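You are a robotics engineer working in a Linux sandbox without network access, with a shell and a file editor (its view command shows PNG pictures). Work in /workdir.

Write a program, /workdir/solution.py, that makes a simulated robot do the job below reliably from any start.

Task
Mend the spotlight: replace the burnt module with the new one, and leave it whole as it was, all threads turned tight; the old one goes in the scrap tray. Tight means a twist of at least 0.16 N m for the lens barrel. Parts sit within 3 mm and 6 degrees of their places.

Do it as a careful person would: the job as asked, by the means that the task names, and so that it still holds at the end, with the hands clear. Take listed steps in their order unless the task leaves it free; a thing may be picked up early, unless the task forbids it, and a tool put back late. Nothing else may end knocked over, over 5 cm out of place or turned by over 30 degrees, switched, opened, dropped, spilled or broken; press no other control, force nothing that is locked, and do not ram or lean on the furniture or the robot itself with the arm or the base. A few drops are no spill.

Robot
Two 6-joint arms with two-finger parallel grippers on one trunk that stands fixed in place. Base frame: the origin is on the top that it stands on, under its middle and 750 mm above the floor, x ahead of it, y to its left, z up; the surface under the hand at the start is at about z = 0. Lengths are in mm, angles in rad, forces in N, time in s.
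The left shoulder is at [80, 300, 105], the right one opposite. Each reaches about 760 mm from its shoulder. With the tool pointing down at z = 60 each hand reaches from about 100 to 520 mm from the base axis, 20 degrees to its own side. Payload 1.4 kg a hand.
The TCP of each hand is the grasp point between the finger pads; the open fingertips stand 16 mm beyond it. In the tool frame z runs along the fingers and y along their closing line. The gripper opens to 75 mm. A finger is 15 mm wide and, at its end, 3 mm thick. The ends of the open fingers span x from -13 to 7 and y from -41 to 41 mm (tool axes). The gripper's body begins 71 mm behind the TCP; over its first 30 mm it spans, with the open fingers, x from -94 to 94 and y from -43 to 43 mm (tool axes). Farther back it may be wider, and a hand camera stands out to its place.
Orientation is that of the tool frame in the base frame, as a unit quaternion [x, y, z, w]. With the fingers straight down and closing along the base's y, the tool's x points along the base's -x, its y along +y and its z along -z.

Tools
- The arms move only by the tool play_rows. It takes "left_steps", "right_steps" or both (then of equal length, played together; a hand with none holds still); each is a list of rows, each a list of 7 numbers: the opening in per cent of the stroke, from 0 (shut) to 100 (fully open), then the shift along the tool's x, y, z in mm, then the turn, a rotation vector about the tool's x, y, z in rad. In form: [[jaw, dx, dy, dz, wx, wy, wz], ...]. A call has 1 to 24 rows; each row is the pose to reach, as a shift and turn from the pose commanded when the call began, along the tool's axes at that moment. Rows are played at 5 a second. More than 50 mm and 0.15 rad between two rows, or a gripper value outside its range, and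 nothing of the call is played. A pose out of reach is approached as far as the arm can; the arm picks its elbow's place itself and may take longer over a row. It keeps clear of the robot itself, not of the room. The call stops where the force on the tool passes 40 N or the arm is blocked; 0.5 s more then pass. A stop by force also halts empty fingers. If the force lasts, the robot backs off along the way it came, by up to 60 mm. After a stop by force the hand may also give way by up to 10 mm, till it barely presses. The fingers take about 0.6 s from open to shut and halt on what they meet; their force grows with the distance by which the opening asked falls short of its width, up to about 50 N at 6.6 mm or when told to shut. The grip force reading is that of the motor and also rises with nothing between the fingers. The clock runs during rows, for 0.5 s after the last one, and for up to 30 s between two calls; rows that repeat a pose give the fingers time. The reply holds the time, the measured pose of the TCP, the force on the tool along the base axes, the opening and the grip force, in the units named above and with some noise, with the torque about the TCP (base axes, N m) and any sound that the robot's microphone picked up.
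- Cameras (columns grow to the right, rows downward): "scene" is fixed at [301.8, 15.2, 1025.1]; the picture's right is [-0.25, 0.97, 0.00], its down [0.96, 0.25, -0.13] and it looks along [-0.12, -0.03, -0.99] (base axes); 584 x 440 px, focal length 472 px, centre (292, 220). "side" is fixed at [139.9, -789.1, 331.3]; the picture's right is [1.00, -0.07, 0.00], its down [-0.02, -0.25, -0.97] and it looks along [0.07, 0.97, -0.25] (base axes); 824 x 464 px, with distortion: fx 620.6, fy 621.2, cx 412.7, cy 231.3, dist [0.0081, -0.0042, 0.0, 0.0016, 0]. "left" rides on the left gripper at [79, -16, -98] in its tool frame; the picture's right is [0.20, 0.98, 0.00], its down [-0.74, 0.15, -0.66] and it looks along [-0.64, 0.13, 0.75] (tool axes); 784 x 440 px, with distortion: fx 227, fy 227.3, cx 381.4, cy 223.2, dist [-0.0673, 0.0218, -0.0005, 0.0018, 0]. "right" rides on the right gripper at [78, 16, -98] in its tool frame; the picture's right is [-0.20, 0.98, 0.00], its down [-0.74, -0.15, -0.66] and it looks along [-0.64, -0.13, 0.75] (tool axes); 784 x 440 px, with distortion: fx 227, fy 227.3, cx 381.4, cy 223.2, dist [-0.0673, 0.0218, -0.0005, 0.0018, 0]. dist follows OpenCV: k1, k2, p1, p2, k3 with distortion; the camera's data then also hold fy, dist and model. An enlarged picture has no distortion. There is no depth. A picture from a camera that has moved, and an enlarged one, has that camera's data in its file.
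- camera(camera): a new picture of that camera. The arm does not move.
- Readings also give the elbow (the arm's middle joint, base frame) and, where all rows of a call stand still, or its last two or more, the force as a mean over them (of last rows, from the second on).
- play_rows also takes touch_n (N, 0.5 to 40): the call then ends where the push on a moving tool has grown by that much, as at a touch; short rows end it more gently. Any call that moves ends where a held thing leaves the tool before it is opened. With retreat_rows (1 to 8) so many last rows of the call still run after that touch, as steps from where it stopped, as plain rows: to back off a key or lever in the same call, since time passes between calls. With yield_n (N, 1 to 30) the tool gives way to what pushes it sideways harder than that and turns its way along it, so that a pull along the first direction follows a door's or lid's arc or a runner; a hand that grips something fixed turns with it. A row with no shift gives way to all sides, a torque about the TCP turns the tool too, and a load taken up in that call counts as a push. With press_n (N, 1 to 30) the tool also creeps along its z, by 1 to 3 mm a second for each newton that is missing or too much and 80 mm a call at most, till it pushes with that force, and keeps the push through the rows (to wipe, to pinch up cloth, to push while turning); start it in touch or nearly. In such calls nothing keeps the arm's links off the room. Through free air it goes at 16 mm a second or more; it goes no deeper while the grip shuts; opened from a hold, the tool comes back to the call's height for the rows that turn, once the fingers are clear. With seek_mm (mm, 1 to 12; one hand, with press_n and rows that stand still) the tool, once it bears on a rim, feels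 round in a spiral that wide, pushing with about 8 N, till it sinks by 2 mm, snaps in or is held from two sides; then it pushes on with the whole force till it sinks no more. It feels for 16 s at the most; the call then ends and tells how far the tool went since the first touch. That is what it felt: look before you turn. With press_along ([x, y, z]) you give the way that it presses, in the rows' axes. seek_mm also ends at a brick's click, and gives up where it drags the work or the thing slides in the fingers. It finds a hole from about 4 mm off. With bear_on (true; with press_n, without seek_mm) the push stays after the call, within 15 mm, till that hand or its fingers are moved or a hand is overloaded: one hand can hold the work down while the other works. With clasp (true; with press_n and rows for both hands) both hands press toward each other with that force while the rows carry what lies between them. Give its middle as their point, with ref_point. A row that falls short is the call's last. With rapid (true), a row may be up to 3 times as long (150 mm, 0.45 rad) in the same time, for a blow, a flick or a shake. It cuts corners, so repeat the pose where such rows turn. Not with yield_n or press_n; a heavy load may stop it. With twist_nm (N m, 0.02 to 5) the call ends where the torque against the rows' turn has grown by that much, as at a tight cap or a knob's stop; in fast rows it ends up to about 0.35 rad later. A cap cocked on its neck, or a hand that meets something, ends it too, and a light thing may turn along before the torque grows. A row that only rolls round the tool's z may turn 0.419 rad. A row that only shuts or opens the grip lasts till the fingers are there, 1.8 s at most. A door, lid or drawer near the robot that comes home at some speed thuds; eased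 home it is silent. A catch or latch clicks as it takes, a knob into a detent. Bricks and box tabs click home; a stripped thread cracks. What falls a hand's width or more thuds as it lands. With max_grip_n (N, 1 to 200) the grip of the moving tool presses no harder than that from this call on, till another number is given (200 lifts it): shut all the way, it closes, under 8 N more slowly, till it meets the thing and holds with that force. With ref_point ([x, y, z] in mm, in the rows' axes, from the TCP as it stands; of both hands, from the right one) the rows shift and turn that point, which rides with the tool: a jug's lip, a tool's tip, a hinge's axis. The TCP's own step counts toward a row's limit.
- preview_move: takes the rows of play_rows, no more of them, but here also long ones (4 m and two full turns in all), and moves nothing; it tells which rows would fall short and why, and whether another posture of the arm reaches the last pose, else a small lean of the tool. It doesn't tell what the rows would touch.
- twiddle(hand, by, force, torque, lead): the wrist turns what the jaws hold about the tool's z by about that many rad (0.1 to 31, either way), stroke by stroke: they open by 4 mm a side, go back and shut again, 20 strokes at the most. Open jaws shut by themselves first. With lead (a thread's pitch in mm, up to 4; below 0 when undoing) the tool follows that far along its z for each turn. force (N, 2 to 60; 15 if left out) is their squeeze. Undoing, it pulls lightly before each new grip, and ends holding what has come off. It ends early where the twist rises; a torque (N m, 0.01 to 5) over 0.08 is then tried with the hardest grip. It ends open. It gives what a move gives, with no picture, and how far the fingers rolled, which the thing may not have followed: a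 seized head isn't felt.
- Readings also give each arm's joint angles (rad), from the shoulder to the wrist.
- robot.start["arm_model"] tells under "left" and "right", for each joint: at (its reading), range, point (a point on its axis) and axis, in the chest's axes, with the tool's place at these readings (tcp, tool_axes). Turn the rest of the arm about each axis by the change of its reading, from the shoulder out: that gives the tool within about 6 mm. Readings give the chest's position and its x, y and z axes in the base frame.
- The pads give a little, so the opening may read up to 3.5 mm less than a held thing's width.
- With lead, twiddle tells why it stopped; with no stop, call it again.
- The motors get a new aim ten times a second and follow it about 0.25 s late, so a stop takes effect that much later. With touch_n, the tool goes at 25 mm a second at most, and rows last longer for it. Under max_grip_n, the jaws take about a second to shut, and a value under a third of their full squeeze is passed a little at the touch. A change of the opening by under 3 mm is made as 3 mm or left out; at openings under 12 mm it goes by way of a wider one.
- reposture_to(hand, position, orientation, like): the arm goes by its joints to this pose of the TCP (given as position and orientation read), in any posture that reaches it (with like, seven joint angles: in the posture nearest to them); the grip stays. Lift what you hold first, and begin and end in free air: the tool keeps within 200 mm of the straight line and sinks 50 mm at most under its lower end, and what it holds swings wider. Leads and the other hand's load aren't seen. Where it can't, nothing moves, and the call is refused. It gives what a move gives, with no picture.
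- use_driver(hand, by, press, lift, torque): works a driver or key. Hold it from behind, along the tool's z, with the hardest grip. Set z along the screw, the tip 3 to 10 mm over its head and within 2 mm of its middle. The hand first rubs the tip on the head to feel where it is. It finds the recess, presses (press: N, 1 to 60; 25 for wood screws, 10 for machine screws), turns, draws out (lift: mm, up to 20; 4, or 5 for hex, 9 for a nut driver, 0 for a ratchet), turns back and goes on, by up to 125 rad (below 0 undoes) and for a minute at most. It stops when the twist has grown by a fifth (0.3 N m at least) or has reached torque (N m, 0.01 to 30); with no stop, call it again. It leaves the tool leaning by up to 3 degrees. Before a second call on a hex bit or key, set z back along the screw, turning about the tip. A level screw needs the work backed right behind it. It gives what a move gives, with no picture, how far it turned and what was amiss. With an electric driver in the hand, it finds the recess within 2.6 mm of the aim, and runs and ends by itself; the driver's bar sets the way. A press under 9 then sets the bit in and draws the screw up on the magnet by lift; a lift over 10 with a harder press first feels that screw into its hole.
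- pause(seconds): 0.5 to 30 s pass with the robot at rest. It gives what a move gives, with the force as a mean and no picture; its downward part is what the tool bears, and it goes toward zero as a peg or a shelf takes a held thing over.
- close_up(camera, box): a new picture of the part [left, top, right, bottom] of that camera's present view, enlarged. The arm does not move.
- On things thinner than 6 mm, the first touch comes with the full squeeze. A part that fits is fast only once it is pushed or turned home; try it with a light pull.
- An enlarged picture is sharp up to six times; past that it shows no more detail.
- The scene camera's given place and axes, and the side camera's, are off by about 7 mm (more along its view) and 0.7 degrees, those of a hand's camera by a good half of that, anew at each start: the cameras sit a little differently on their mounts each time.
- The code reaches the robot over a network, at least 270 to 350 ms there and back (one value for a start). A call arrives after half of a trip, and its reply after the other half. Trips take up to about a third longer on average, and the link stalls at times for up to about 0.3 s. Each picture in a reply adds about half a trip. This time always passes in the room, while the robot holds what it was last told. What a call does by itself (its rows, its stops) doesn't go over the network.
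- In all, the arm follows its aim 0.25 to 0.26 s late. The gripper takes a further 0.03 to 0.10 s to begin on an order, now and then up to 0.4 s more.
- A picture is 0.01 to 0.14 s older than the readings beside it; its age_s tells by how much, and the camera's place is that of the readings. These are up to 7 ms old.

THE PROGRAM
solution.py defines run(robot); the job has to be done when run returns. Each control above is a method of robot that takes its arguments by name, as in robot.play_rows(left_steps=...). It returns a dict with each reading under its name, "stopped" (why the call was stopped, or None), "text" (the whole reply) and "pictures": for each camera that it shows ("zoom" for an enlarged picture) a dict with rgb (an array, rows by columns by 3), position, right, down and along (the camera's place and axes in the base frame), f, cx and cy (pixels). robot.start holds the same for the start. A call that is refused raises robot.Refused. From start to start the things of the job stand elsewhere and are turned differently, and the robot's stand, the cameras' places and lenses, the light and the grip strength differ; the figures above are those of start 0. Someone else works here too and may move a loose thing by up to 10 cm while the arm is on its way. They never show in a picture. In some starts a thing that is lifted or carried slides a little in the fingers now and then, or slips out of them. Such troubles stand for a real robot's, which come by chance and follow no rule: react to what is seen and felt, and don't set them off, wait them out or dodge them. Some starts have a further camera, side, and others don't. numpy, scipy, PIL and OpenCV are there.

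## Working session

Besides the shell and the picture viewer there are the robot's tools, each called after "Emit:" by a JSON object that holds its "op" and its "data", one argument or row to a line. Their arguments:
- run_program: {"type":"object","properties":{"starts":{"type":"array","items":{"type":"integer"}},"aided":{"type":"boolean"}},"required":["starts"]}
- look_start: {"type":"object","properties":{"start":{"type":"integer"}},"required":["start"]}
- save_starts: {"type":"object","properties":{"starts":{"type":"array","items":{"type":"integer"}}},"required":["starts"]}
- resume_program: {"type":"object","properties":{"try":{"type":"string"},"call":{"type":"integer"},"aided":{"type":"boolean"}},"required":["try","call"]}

Start 0 reads:
clock: 0.0
left_position: [397.7, 295.0, 114.8]
left_orientation: [0.0, 1.0, -0.003, -0.007]
left_force: [-0.6, 0.2, 0.6]
left_moment: [-0.02, 0.0, -0.04]
left_opening: 75.0
left_finger_force: 0.0
left_joint angles: [0.009, 0.443, 0.0, 1.325, 1.388, 1.564, 0.009]
left_elbow: [193.2, 299.0, 344.0]
right_position: [393.9, -295.4, 121.7]
right_orientation: [0.0, 1.0, 0.004, -0.021]
right_force: [-0.1, 0.6, -0.5]
right_moment: [0.02, 0.0, 0.0]
right_opening: 75.0
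right_finger_force: 0.0
right_joint angles: [0.009, 0.457, 0.0, 1.281, 1.445, 1.564, 0.01]
right_elbow: [197.1, -299.2, 341.9]
chest position: [-0.1, 0.0, 105.1]
chest axes: [[1.0, 0.0, 0.0], [0.0, 1.0, 0.0], [0.0, 0.0, 1.0]]
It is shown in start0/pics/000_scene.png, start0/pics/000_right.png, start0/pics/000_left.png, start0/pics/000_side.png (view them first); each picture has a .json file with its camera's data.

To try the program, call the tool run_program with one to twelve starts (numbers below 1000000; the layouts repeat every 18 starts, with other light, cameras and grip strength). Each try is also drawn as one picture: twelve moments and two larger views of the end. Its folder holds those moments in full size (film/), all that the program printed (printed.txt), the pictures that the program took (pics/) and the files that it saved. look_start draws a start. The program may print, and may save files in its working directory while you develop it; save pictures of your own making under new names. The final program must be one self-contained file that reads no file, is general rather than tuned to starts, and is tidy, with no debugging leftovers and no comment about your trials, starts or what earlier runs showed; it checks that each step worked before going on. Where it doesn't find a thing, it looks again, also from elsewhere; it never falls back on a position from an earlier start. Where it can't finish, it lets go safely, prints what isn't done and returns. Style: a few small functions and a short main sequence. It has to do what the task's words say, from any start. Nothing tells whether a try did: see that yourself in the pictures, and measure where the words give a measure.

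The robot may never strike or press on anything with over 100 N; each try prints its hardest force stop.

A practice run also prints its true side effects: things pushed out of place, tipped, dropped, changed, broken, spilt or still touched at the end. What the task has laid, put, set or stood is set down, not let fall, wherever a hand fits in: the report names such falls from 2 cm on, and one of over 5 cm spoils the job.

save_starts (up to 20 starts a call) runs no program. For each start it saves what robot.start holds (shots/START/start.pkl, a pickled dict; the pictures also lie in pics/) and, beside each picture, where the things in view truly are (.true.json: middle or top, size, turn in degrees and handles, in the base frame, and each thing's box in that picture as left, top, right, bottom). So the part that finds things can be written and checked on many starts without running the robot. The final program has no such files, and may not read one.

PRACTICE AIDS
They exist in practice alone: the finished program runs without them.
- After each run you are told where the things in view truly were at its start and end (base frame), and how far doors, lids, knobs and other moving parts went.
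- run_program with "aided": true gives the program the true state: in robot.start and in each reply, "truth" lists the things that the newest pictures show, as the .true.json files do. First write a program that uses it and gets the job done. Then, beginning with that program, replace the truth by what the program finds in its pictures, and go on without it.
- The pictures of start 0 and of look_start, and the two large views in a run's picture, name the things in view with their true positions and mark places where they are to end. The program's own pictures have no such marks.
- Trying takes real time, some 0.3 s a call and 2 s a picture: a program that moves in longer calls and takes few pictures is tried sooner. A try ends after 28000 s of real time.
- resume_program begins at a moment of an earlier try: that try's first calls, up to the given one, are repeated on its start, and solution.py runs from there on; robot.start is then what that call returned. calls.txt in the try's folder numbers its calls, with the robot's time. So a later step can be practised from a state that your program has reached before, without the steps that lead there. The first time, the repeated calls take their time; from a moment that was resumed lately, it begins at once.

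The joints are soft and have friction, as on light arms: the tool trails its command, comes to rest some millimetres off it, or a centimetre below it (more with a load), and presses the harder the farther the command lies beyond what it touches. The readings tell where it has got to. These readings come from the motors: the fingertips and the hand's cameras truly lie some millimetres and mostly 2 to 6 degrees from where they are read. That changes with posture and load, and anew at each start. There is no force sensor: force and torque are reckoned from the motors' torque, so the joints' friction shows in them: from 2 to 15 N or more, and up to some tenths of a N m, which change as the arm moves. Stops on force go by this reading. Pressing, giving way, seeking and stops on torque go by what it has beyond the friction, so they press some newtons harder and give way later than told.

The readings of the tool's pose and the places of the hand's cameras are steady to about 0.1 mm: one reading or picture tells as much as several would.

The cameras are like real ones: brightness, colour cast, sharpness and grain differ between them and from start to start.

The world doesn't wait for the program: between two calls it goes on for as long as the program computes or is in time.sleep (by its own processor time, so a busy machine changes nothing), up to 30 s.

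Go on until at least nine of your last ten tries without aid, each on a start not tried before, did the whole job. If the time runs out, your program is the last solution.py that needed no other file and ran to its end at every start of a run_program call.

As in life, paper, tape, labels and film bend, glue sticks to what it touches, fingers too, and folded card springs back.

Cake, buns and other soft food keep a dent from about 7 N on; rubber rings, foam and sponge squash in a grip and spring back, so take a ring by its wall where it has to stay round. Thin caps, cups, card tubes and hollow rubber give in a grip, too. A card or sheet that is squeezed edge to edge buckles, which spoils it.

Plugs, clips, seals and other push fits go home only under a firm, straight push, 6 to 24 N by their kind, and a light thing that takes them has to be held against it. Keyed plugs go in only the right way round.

```bash
cd /workdir; ls -laR . | head -50; for f in start0/pics/*.json; do echo $f; cat $f; echo; done; nproc; free -g; python3 -c "import cv2, numpy, scipy; print(cv2.__version__, numpy.__version__, scipy.__version__)"
```

```text
.:
total 16
drwxr-xr-x  4 agent agent 4096 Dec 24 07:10 .
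drwxr-xr-x 22 root  root  4096 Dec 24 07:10 ..
drwxr-xr-x  2 agent agent 4096 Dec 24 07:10 pics
drwxr-xr-x  3 agent agent 4096 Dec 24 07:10 start0

./pics:
total 8
drwxr-xr-x 2 agent agent 4096 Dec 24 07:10 .
drwxr-xr-x 4 agent agent 4096 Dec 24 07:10 ..

./start0:
total 12
drwxr-xr-x 3 agent agent 4096 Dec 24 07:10 .
drwxr-xr-x 4 agent agent 4096 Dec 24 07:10 ..
drwxr-xr-x 2 agent agent 4096 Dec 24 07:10 pics

./start0/pics:
total 1604
drwxr-xr-x 2 agent agent   4096 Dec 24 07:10 .
drwxr-xr-x 3 agent agent   4096 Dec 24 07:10 ..
-rw-r--r-- 1 agent agent    272 Jan  1  1970 000_left.json
-rw-r--r-- 1 agent agent 407808 Jan  1  1970 000_left.png
-rw-r--r-- 1 agent agent    275 Jan  1  1970 000_right.json
-rw-r--r-- 1 agent agent 327902 Jan  1  1970 000_right.png
-rw-r--r-- 1 agent agent    195 Jan  1  1970 000_scene.json
-rw-r--r-- 1 agent agent 337535 Jan  1  1970 000_scene.png
-rw-r--r-- 1 agent agent    270 Jan  1  1970 000_side.json
-rw-r--r-- 1 agent agent 533871 Jan  1  1970 000_side.png
start0/pics/000_left.json
{"position": [320.8, 279.1, 214.0], "right": [-0.203, 0.9792, -0.0041], "down": [0.7476, 0.1577, 0.6452], "along": [0.6324, 0.128, -0.764], "f": 227.0, "cx": 381.4, "cy": 223.2, "fy": 227.3, "dist": [-0.0673, 0.0218, -0.0005, 0.0018, 0], "model": "radial", "age_s": 0.106}
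start0/pics/000_right.json
{"position": [321.2, -279.8, 224.0], "right": [0.203, 0.9791, -0.002], "down": [0.7656, -0.1576, 0.6238], "along": [0.6105, -0.1282, -0.7816], "f": 227.0, "cx": 381.4, "cy": 223.2, "fy": 227.3, "dist": [-0.0673, 0.0218, -0.0005, 0.0018, 0], "model": "radial", "age_s": 0.079}
start0/pics/000_scene.json
{"position": [301.8, 15.2, 1025.1], "right": [-0.2536, 0.9673, 0.0], "down": [0.9593, 0.2515, -0.1286], "along": [-0.1244, -0.0326, -0.9917], "f": 472.3, "cx": 292.0, "cy": 220.0, "age_s": 0.109}
start0/pics/000_side.json
{"position": [139.9, -789.1, 331.3], "right": [0.9975, -0.0704, 0.0], "down": [-0.0174, -0.2474, -0.9688], "along": [0.0682, 0.9664, -0.248], "f": 620.6, "cx": 412.7, "cy": 231.3, "fy": 621.2, "dist": [0.0081, -0.0042, 0.0, 0.0016, 0], "model": "radial", "age_s": 0.109}
2
               total        used        free      shared  buff/cache   available
Mem:               3           0           3           0           0           3
Swap:              0           0           0
4.12.0 2.3.5 1.16.1
```

View /workdir/start0/pics/000_scene.png

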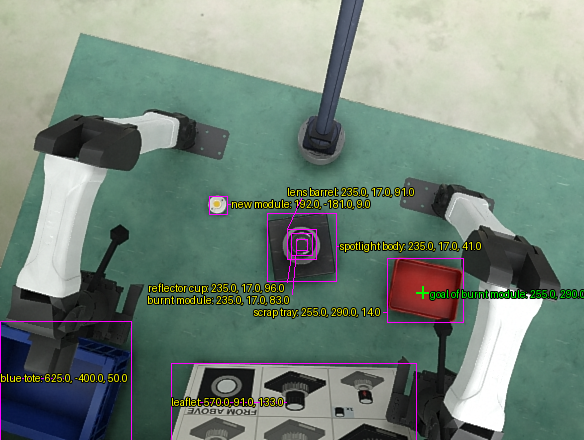

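View /workdir/start0/pics/000_right.png

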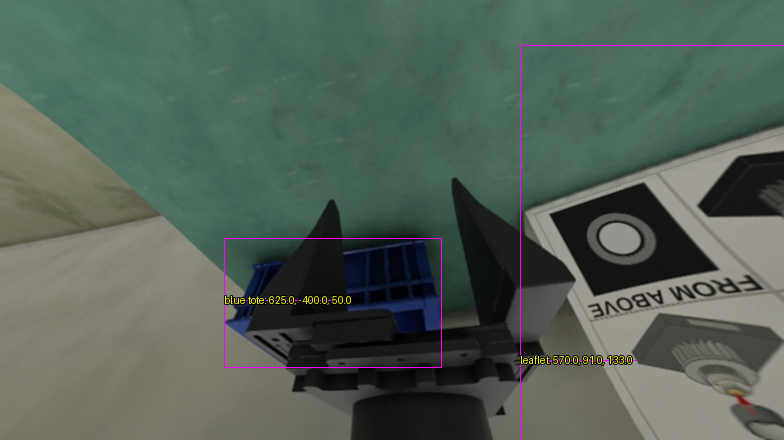

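View /workdir/start0/pics/000_left.png

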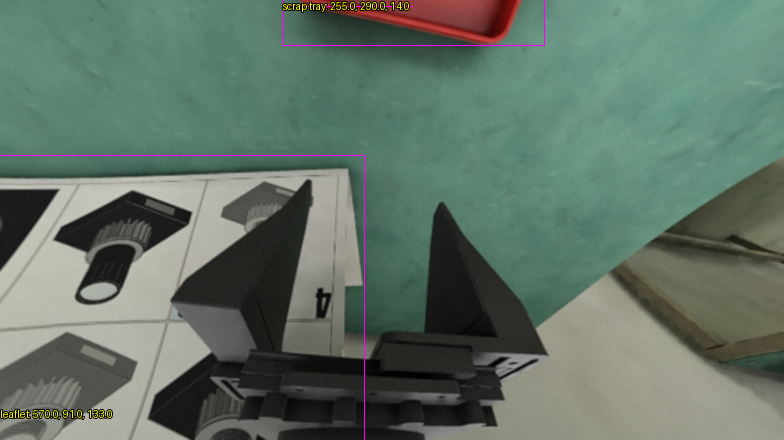

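View /workdir/start0/pics/000_side.png

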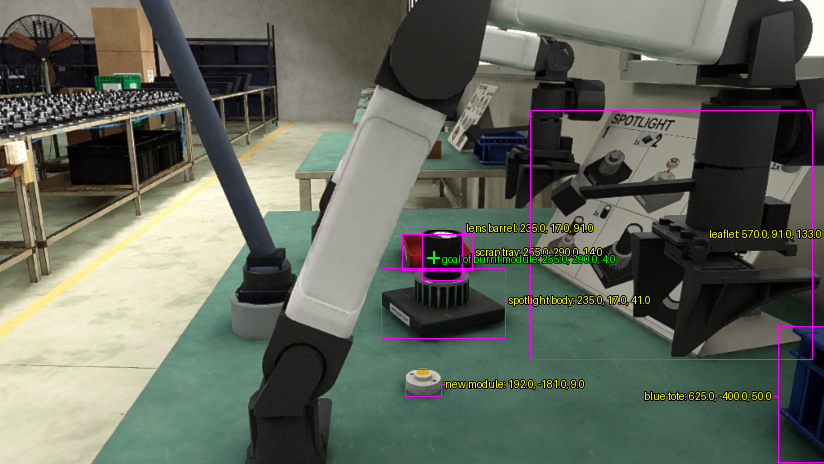

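Emit:
{"op": "save_starts", "data": {
  "starts": [0,1,2,3,4,5,6,7,8,9,10,11,12,13,14,15,16,17]
}}

```text
shots/0: start.pkl, pics/000_scene.true.json, pics/000_right.true.json, pics/000_left.true.json, pics/000_side.true.json
shots/1: start.pkl, pics/000_scene.true.json, pics/000_right.true.json, pics/000_left.true.json, pics/000_side.true.json
shots/2: start.pkl, pics/000_scene.true.json, pics/000_right.true.json, pics/000_left.true.json, pics/000_side.true.json
shots/3: start.pkl, pics/000_scene.true.json, pics/000_right.true.json, pics/000_left.true.json, pics/000_side.true.json
shots/4: start.pkl, pics/000_scene.true.json, pics/000_right.true.json, pics/000_left.true.json, pics/000_side.true.json
shots/5: start.pkl, pics/000_scene.true.json, pics/000_right.true.json, pics/000_left.true.json, pics/000_side.true.json
shots/6: start.pkl, pics/000_scene.true.json, pics/000_right.true.json, pics/000_left.true.json, pics/000_side.true.json
shots/7: start.pkl, pics/000_scene.true.json, pics/000_right.true.json, pics/000_left.true.json, pics/000_side.true.json
shots/8: start.pkl, pics/000_scene.true.json, pics/000_right.true.json, pics/000_left.true.json, pics/000_side.true.json
shots/9: start.pkl, pics/000_scene.true.json, pics/000_right.true.json, pics/000_left.true.json, pics/000_side.true.json
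shots/10: start.pkl, pics/000_scene.true.json, pics/000_right.true.json, pics/000_left.true.json, pics/000_side.true.json
shots/11: start.pkl, pics/000_scene.true.json, pics/000_right.true.json, pics/000_left.true.json, pics/000_side.true.json
shots/12: start.pkl, pics/000_scene.true.json, pics/000_right.true.json, pics/000_left.true.json, pics/000_side.true.json
shots/13: start.pkl, pics/000_scene.true.json, pics/000_right.true.json, pics/000_left.true.json, pics/000_side.true.json
shots/14: start.pkl, pics/000_scene.true.json, pics/000_right.true.json, pics/000_left.true.json, pics/000_side.true.json
shots/15: start.pkl, pics/000_scene.true.json, pics/000_right.true.json, pics/000_left.true.json, pics/000_side.true.json
shots/16: start.pkl, pics/000_scene.true.json, pics/000_right.true.json, pics/000_left.true.json, pics/000_side.true.json
shots/17: start.pkl, pics/000_scene.true.json, pics/000_right.true.json, pics/000_left.true.json, pics/000_side.true.json
```

```bash
cd /workdir; ls shots/0 shots/0/pics; cat shots/0/pics/000_scene.true.json; echo; python3 -c "
import pickle,pprint
d=pickle.load(open('shots/0/start.pkl','rb'))
for k,v in d.items():
    if k=='pictures':
        for c,p in v.items(): print(c,{a:(b if a!='rgb' else b.shape) for a,b in p.items()})
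    else: print(k,':',v)
"
```

```text
shots/0:
pics
start.pkl

shots/0/pics:
000_left.json
000_left.png
000_left.true.json
000_right.json
000_right.png
000_right.true.json
000_scene.json
000_scene.png
000_scene.true.json
000_side.json
000_side.png
000_side.true.json
{"time_s": 0.0, "things": [{"name": "spotlight body", "centre": [235.0, 17.0, 41.0], "size": [130.0, 130.0, 81.0], "yaw": -67.0, "tilt": 0, "foot_top_z": [0.0, 81.0], "box": [267, 213, 336, 281]}, {"name": "new module", "centre": [192.0, -181.0, 9.0], "size": [38.0, 38.0, 17.0], "yaw": -35.0, "tilt": 0, "foot_top_z": [0.0, 17.0], "box": [209, 196, 227, 214]}, {"name": "reflector cup", "centre": [235.0, 17.0, 96.0], "size": [40.0, 40.0, 22.0], "yaw": -67.0, "tilt": 0, "foot_top_z": [85.0, 107.0], "box": [291, 233, 312, 255]}, {"name": "lens barrel", "centre": [235.0, 17.0, 91.0], "size": [54.0, 54.0, 58.0], "yaw": -67.0, "tilt": 0, "foot_top_z": [62.0, 120.0], "box": [287, 229, 316, 259]}, {"name": "burnt module", "centre": [235.0, 17.0, 83.0], "size": [38.0, 38.0, 17.0], "yaw": -67.0, "tilt": 0, "foot_top_z": [74.0, 91.0], "box": [296, 239, 307, 250]}, {"name": "scrap", "top": [255.0, 290.0, 4.0], "size": [134.0, 104.0], "yaw": -87.0}, {"name": "scrap tray", "centre": [255.0, 290.0, 14.0], "size": [140.0, 110.0, 28.0], "yaw": -87.0, "tilt": 0, "foot_top_z": [0.0, 28.0], "box": [387, 258, 463, 322]}, {"name": "blue tote", "centre": [625.0, -400.0, 50.0], "size": [260.0, 180.0, 100.0], "yaw": -91.0, "tilt": 0, "foot_top_z": [0.0, 100.0], "box": [0, 321, 131, 440]}, {"name": "leaflet", "centre": [570.0, 91.0, 133.0], "size": [420.0, 193.0, 265.0], "yaw": -76.0, "tilt": 0, "foot_top_z": [0.0, 265.0], "box": [171, 363, 416, 440]}]}
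stopped : None
text : clock: 0.0
left_position: [397.7, 295.0, 114.8]
left_orientation: [0.0, 1.0, -0.003, -0.007]
left_force: [-0.6, 0.2, 0.6]
left_moment: [-0.02, 0.0, -0.04]
left_opening: 75.0
left_finger_force: 0.0
left_joint angles: [0.009, 0.443, 0.0, 1.325, 1.388, 1.564, 0.009]
left_elbow: [193.2, 299.0, 344.0]
right_position: [393.9, -295.4, 121.7]
right_orientation: [0.0, 1.0, 0.004, -0.021]
right_force: [-0.1, 0.6, -0.5]
right_moment: [0.02, 0.0, 0.0]
right_opening: 75.0
right_finger_force: 0.0
right_joint angles: [0.009, 0.457, 0.0, 1.281, 1.445, 1.564, 0.01]
right_elbow: [197.1, -299.2, 341.9]
chest position: [-0.1, 0.0, 105.1]
chest axes: [[1.0, 0.0, 0.0], [0.0, 1.0, 0.0], [0.0, 0.0, 1.0]]
clock : 0.0
left_position : [397.7, 295.0, 114.8]
left_orientation : [0.0, 1.0, -0.003, -0.007]
left_force : [-0.6, 0.2, 0.6]
left_moment : [-0.02, 0.0, -0.04]
left_opening : 75.0
left_finger_force : 0.0
left_joint angles : [0.009, 0.443, 0.0, 1.325, 1.388, 1.564, 0.009]
left_elbow : [193.2, 299.0, 344.0]
right_position : [393.9, -295.4, 121.7]
right_orientation : [0.0, 1.0, 0.004, -0.021]
right_force : [-0.1, 0.6, -0.5]
right_moment : [0.02, 0.0, 0.0]
right_opening : 75.0
right_finger_force : 0.0
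right_joint angles : [0.009, 0.457, 0.0, 1.281, 1.445, 1.564, 0.01]
right_elbow : [197.1, -299.2, 341.9]
chest position : [-0.1, 0.0, 105.1]
chest axes : [[1.0, 0.0, 0.0], [0.0, 1.0, 0.0], [0.0, 0.0, 1.0]]
scene {'position': array([ 301.8,   15.2, 1025.1]), 'right': array([-0.2536,  0.9673,  0.    ]), 'down': array([ 0.9593,  0.2515, -0.1286]), 'along': array([-0.1244, -0.0326, -0.9917]), 'f': 472.3, 'cx': 292.0, 'cy': 220.0, 'age_s': 0.109, 'rgb': (440, 584, 3)}
right {'position': array([ 321.2, -279.8,  224. ]), 'right': array([ 0.203 ,  0.9791, -0.002 ]), 'down': array([ 0.7656, -0.1576,  0.6238]), 'along': array([ 0.6105, -0.1282, -0.7816]), 'f': 227.0, 'cx': 381.4, 'cy': 223.2, 'fy': 227.3, 'dist': array([-0.0673,  0.0218, -0.0005,  0.0018,  0.    ]), 'model': 'radial', 'age_s': 0.079, 'rgb': (440, 784, 3)}
left {'position': array([320.8, 279.1, 214. ]), 'right': array([-0.203 ,  0.9792, -0.0041]), 'down': array([0.7476, 0.1577, 0.6452]), 'along': array([ 0.6324,  0.128 , -0.764 ]), 'f': 227.0, 'cx': 381.4, 'cy': 223.2, 'fy': 227.3, 'dist': array([-0.0673,  0.0218, -0.0005,  0.0018,  0.    ]), 'model': 'radial', 'age_s': 0.106, 'rgb': (440, 784, 3)}
side {'position': array([ 139.9, -789.1,  331.3]), 'right': array([ 0.9975, -0.0704,  0.    ]), 'down': array([-0.0174, -0.2474, -0.9688]), 'along': array([ 0.0682,  0.9664, -0.248 ]), 'f': 620.6, 'cx': 412.7, 'cy': 231.3, 'fy': 621.2, 'dist': array([ 0.0081, -0.0042,  0.    ,  0.0016,  0.    ]), 'model': 'radial', 'age_s': 0.109, 'rgb': (464, 824, 3)}
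arm_model : {'left': {'at': [0.0096, 0.44244, 0.0, 1.32505, 1.38789, 1.56382, 0.00908], 'range': [[-2.58309, 3.01942], [-1.53589, 2.05949], [0.0, 0.0], [0.03491, 3.05433], [-1.53589, 1.53589], [0.03491, 3.10669], [-2.05949, 2.05949]], 'point': [[60.0, 300.0, -40.9], [80.0, 299.8, 0.0], [80.0, 299.8, 0.0], [193.0, 298.7, 238.6], [445.0, 296.3, 249.6], [483.5, 295.9, 175.0], [443.5, 296.1, 140.3]], 'axis': [[0.0, 0.0, -1.0], [0.0096, 1.0, 0.0], [0.0, 0.0, 0.0], [0.0096, 1.0, 0.0], [0.0096, 1.0, 0.0], [0.9999, -0.0096, -0.0139], [0.014, 0.0069, 0.9999]], 'slides': [False, False, False, False, False, False, False], 'tcp': [397.7, 295.2, 9.9], 'tool_axes': [[-0.9999, 0.0005, 0.014], [0.0004, 1.0, -0.0069], [-0.014, -0.0069, -0.9999]]}, 'right': {'at': [0.0089, 0.45728, 0.0, 1.28177, 1.44513, 1.56347, 0.0096], 'range': [[-2.58309, 3.01942], [-1.53589, 2.05949], [0.0, 0.0], [0.03491, 3.05433], [-1.53589, 1.53589], [0.03491, 3.10669], [-2.05949, 2.05949]], 'point': [[60.0, -300.0, -40.9], [80.0, -299.8, 0.0], [80.0, -299.8, 0.0], [196.5, -298.8, 236.9], [448.1, -296.5, 255.1], [484.4, -296.2, 179.4], [443.5, -296.3, 145.9]], 'axis': [[0.0, 0.0, 1.0], [-0.0089, 1.0, 0.0], [0.0, 0.0, 0.0], [-0.0089, 1.0, 0.0], [-0.0089, 1.0, 0.0], [-0.9991, -0.0089, 0.0425], [-0.0426, 0.007, -0.9991]], 'slides': [False, False, False, False, False, False, False], 'tcp': [393.9, -295.4, 16.9], 'tool_axes': [[-0.9991, 0.0008, 0.0426], [0.001, 1.0, 0.0069], [-0.0426, 0.007, -0.9991]]}}
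```

```bash
cd /workdir; mkdir -p v; python3 -c "
import pickle,json,numpy as np,cv2
ims=[]
for s in range(18):
    d=pickle.load(open(f'shots/{s}/start.pkl','rb'))
    p=d['pictures']
    print(s,list(p),p['scene']['rgb'].shape,p['scene']['position'],p['scene']['along'],p['scene']['f'], p['left']['rgb'].shape, p['left']['f'], d['left_position'],d['right_position'])
    t=json.load(open(f'shots/{s}/pics/000_scene.true.json'))
    im=cv2.resize(p['scene']['rgb'],(584,440))[:,:,::-1].copy()
    cv2.putText(im,str(s),(10,30),0,1,(0,0,255),2)
    ims.append(im)
for k in range(2):
    cv2.imwrite(f'v/scenes{k}.png',np.vstack([np.hstack(ims[9*k+3*i:9*k+3*i+3]) for i in range(3)]))
"
```

```text
0 ['scene', 'right', 'left', 'side'] (440, 584, 3) [ 301.8   15.2 1025.1] [-0.1244 -0.0326 -0.9917] 472.3 (440, 784, 3) 227.0 [397.7, 295.0, 114.8] [393.9, -295.4, 121.7]
1 ['scene', 'right', 'left', 'side'] (440, 584, 3) [  87.3 -122.9 1008.1] [ 0.1058  0.1015 -0.9892] 443.6 (440, 784, 3) 227.0 [397.3, 295.8, 127.0] [305.7, -296.3, 124.4]
2 ['scene', 'right', 'left', 'side'] (440, 584, 3) [ 24.4 110.2 949.2] [ 0.305  -0.1564 -0.9394] 504.9 (440, 784, 3) 227.0 [394.4, 294.9, 113.7] [397.9, -295.0, 119.3]
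3 ['scene', 'right', 'left', 'side'] (440, 584, 3) [ 89.5  78.  986. ] [ 0.1138 -0.0686 -0.9911] 405.4 (440, 784, 3) 227.0 [397.6, 294.9, 107.6] [398.2, -294.3, 119.3]
4 ['scene', 'right', 'left', 'side'] (440, 584, 3) [313.1 -73.6 995.4] [-0.0745  0.0459 -0.9962] 414.9 (440, 784, 3) 227.0 [396.8, 294.8, 113.9] [397.4, -295.5, 120.4]
5 ['scene', 'right', 'left', 'side'] (440, 584, 3) [-107.9 -136.6  995.3] [ 0.3732  0.2588 -0.8909] 588.4 (440, 784, 3) 227.0 [393.5, 296.0, 118.7] [397.1, -295.5, 122.3]
6 ['scene', 'right', 'left', 'side'] (440, 584, 3) [ 93.4  69.2 950.9] [ 0.1513 -0.0225 -0.9882] 505.2 (440, 784, 3) 227.0 [395.4, 295.0, 116.6] [396.5, -295.6, 119.2]
7 ['scene', 'right', 'left', 'side'] (440, 584, 3) [ 302.6   66.8 1030.5] [-0.0264 -0.1122 -0.9933] 453.8 (440, 784, 3) 227.0 [396.4, 295.5, 112.7] [397.3, -295.3, 119.4]
8 ['scene', 'right', 'left', 'side'] (440, 584, 3) [114.3  73.2 959.7] [ 0.1639 -0.0813 -0.9831] 505.8 (440, 784, 3) 227.0 [393.6, 295.7, 114.5] [396.3, -295.0, 119.3]
9 ['scene', 'right', 'left', 'side'] (440, 584, 3) [  12.   -18.6 1008.2] [ 0.2594  0.0468 -0.9646] 461.4 (440, 784, 3) 227.0 [395.3, 296.0, 119.0] [394.9, -295.5, 121.6]
10 ['scene', 'right', 'left', 'side'] (440, 584, 3) [   2.5 -134.   911.9] [ 0.3585  0.201  -0.9116] 549.1 (440, 784, 3) 227.0 [397.2, 295.4, 105.6] [397.1, -295.8, 118.9]
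11 ['scene', 'right', 'left', 'side'] (440, 584, 3) [  90.6   -2.4 1002.3] [ 0.1676  0.0037 -0.9859] 490.6 (440, 784, 3) 227.0 [397.0, 295.1, 112.9] [398.1, -295.0, 119.5]
12 ['scene', 'right', 'left', 'side'] (440, 584, 3) [ -13.1    9.2 1331.3] [ 2.234e-01  1.000e-04 -9.747e-01] 604.4 (440, 784, 3) 227.0 [395.1, 295.0, 113.2] [397.6, -295.5, 119.2]
13 ['scene', 'right', 'left', 'side'] (440, 584, 3) [ 134.1   52.  1012.8] [ 0.2032 -0.0338 -0.9786] 530.2 (440, 784, 3) 227.0 [395.9, 295.3, 118.1] [396.4, -295.1, 119.1]
14 ['scene', 'right', 'left', 'side'] (440, 584, 3) [ 288.2  -70.7 1034.3] [-0.0271  0.1329 -0.9908] 426.9 (440, 784, 3) 227.0 [396.5, 295.7, 113.9] [398.0, -295.2, 119.7]
15 ['scene', 'right', 'left', 'side'] (440, 584, 3) [  38.6  108.3 1023.5] [ 0.2946 -0.2056 -0.9332] 517.3 (440, 784, 3) 227.0 [397.9, 295.8, 112.1] [396.1, -295.2, 118.9]
16 ['scene', 'right', 'left', 'side'] (440, 584, 3) [ 104.4 -100.8  993.6] [ 0.1487  0.179  -0.9726] 440.3 (440, 784, 3) 227.0 [398.7, 297.1, 119.9] [398.1, -295.4, 119.0]
17 ['scene', 'right', 'left', 'side'] (440, 584, 3) [ 89.2 -70.5 977.7] [ 0.2712  0.1952 -0.9425] 549.4 (440, 784, 3) 227.0 [397.0, 295.0, 112.8] [398.0, -295.8, 119.3]
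```

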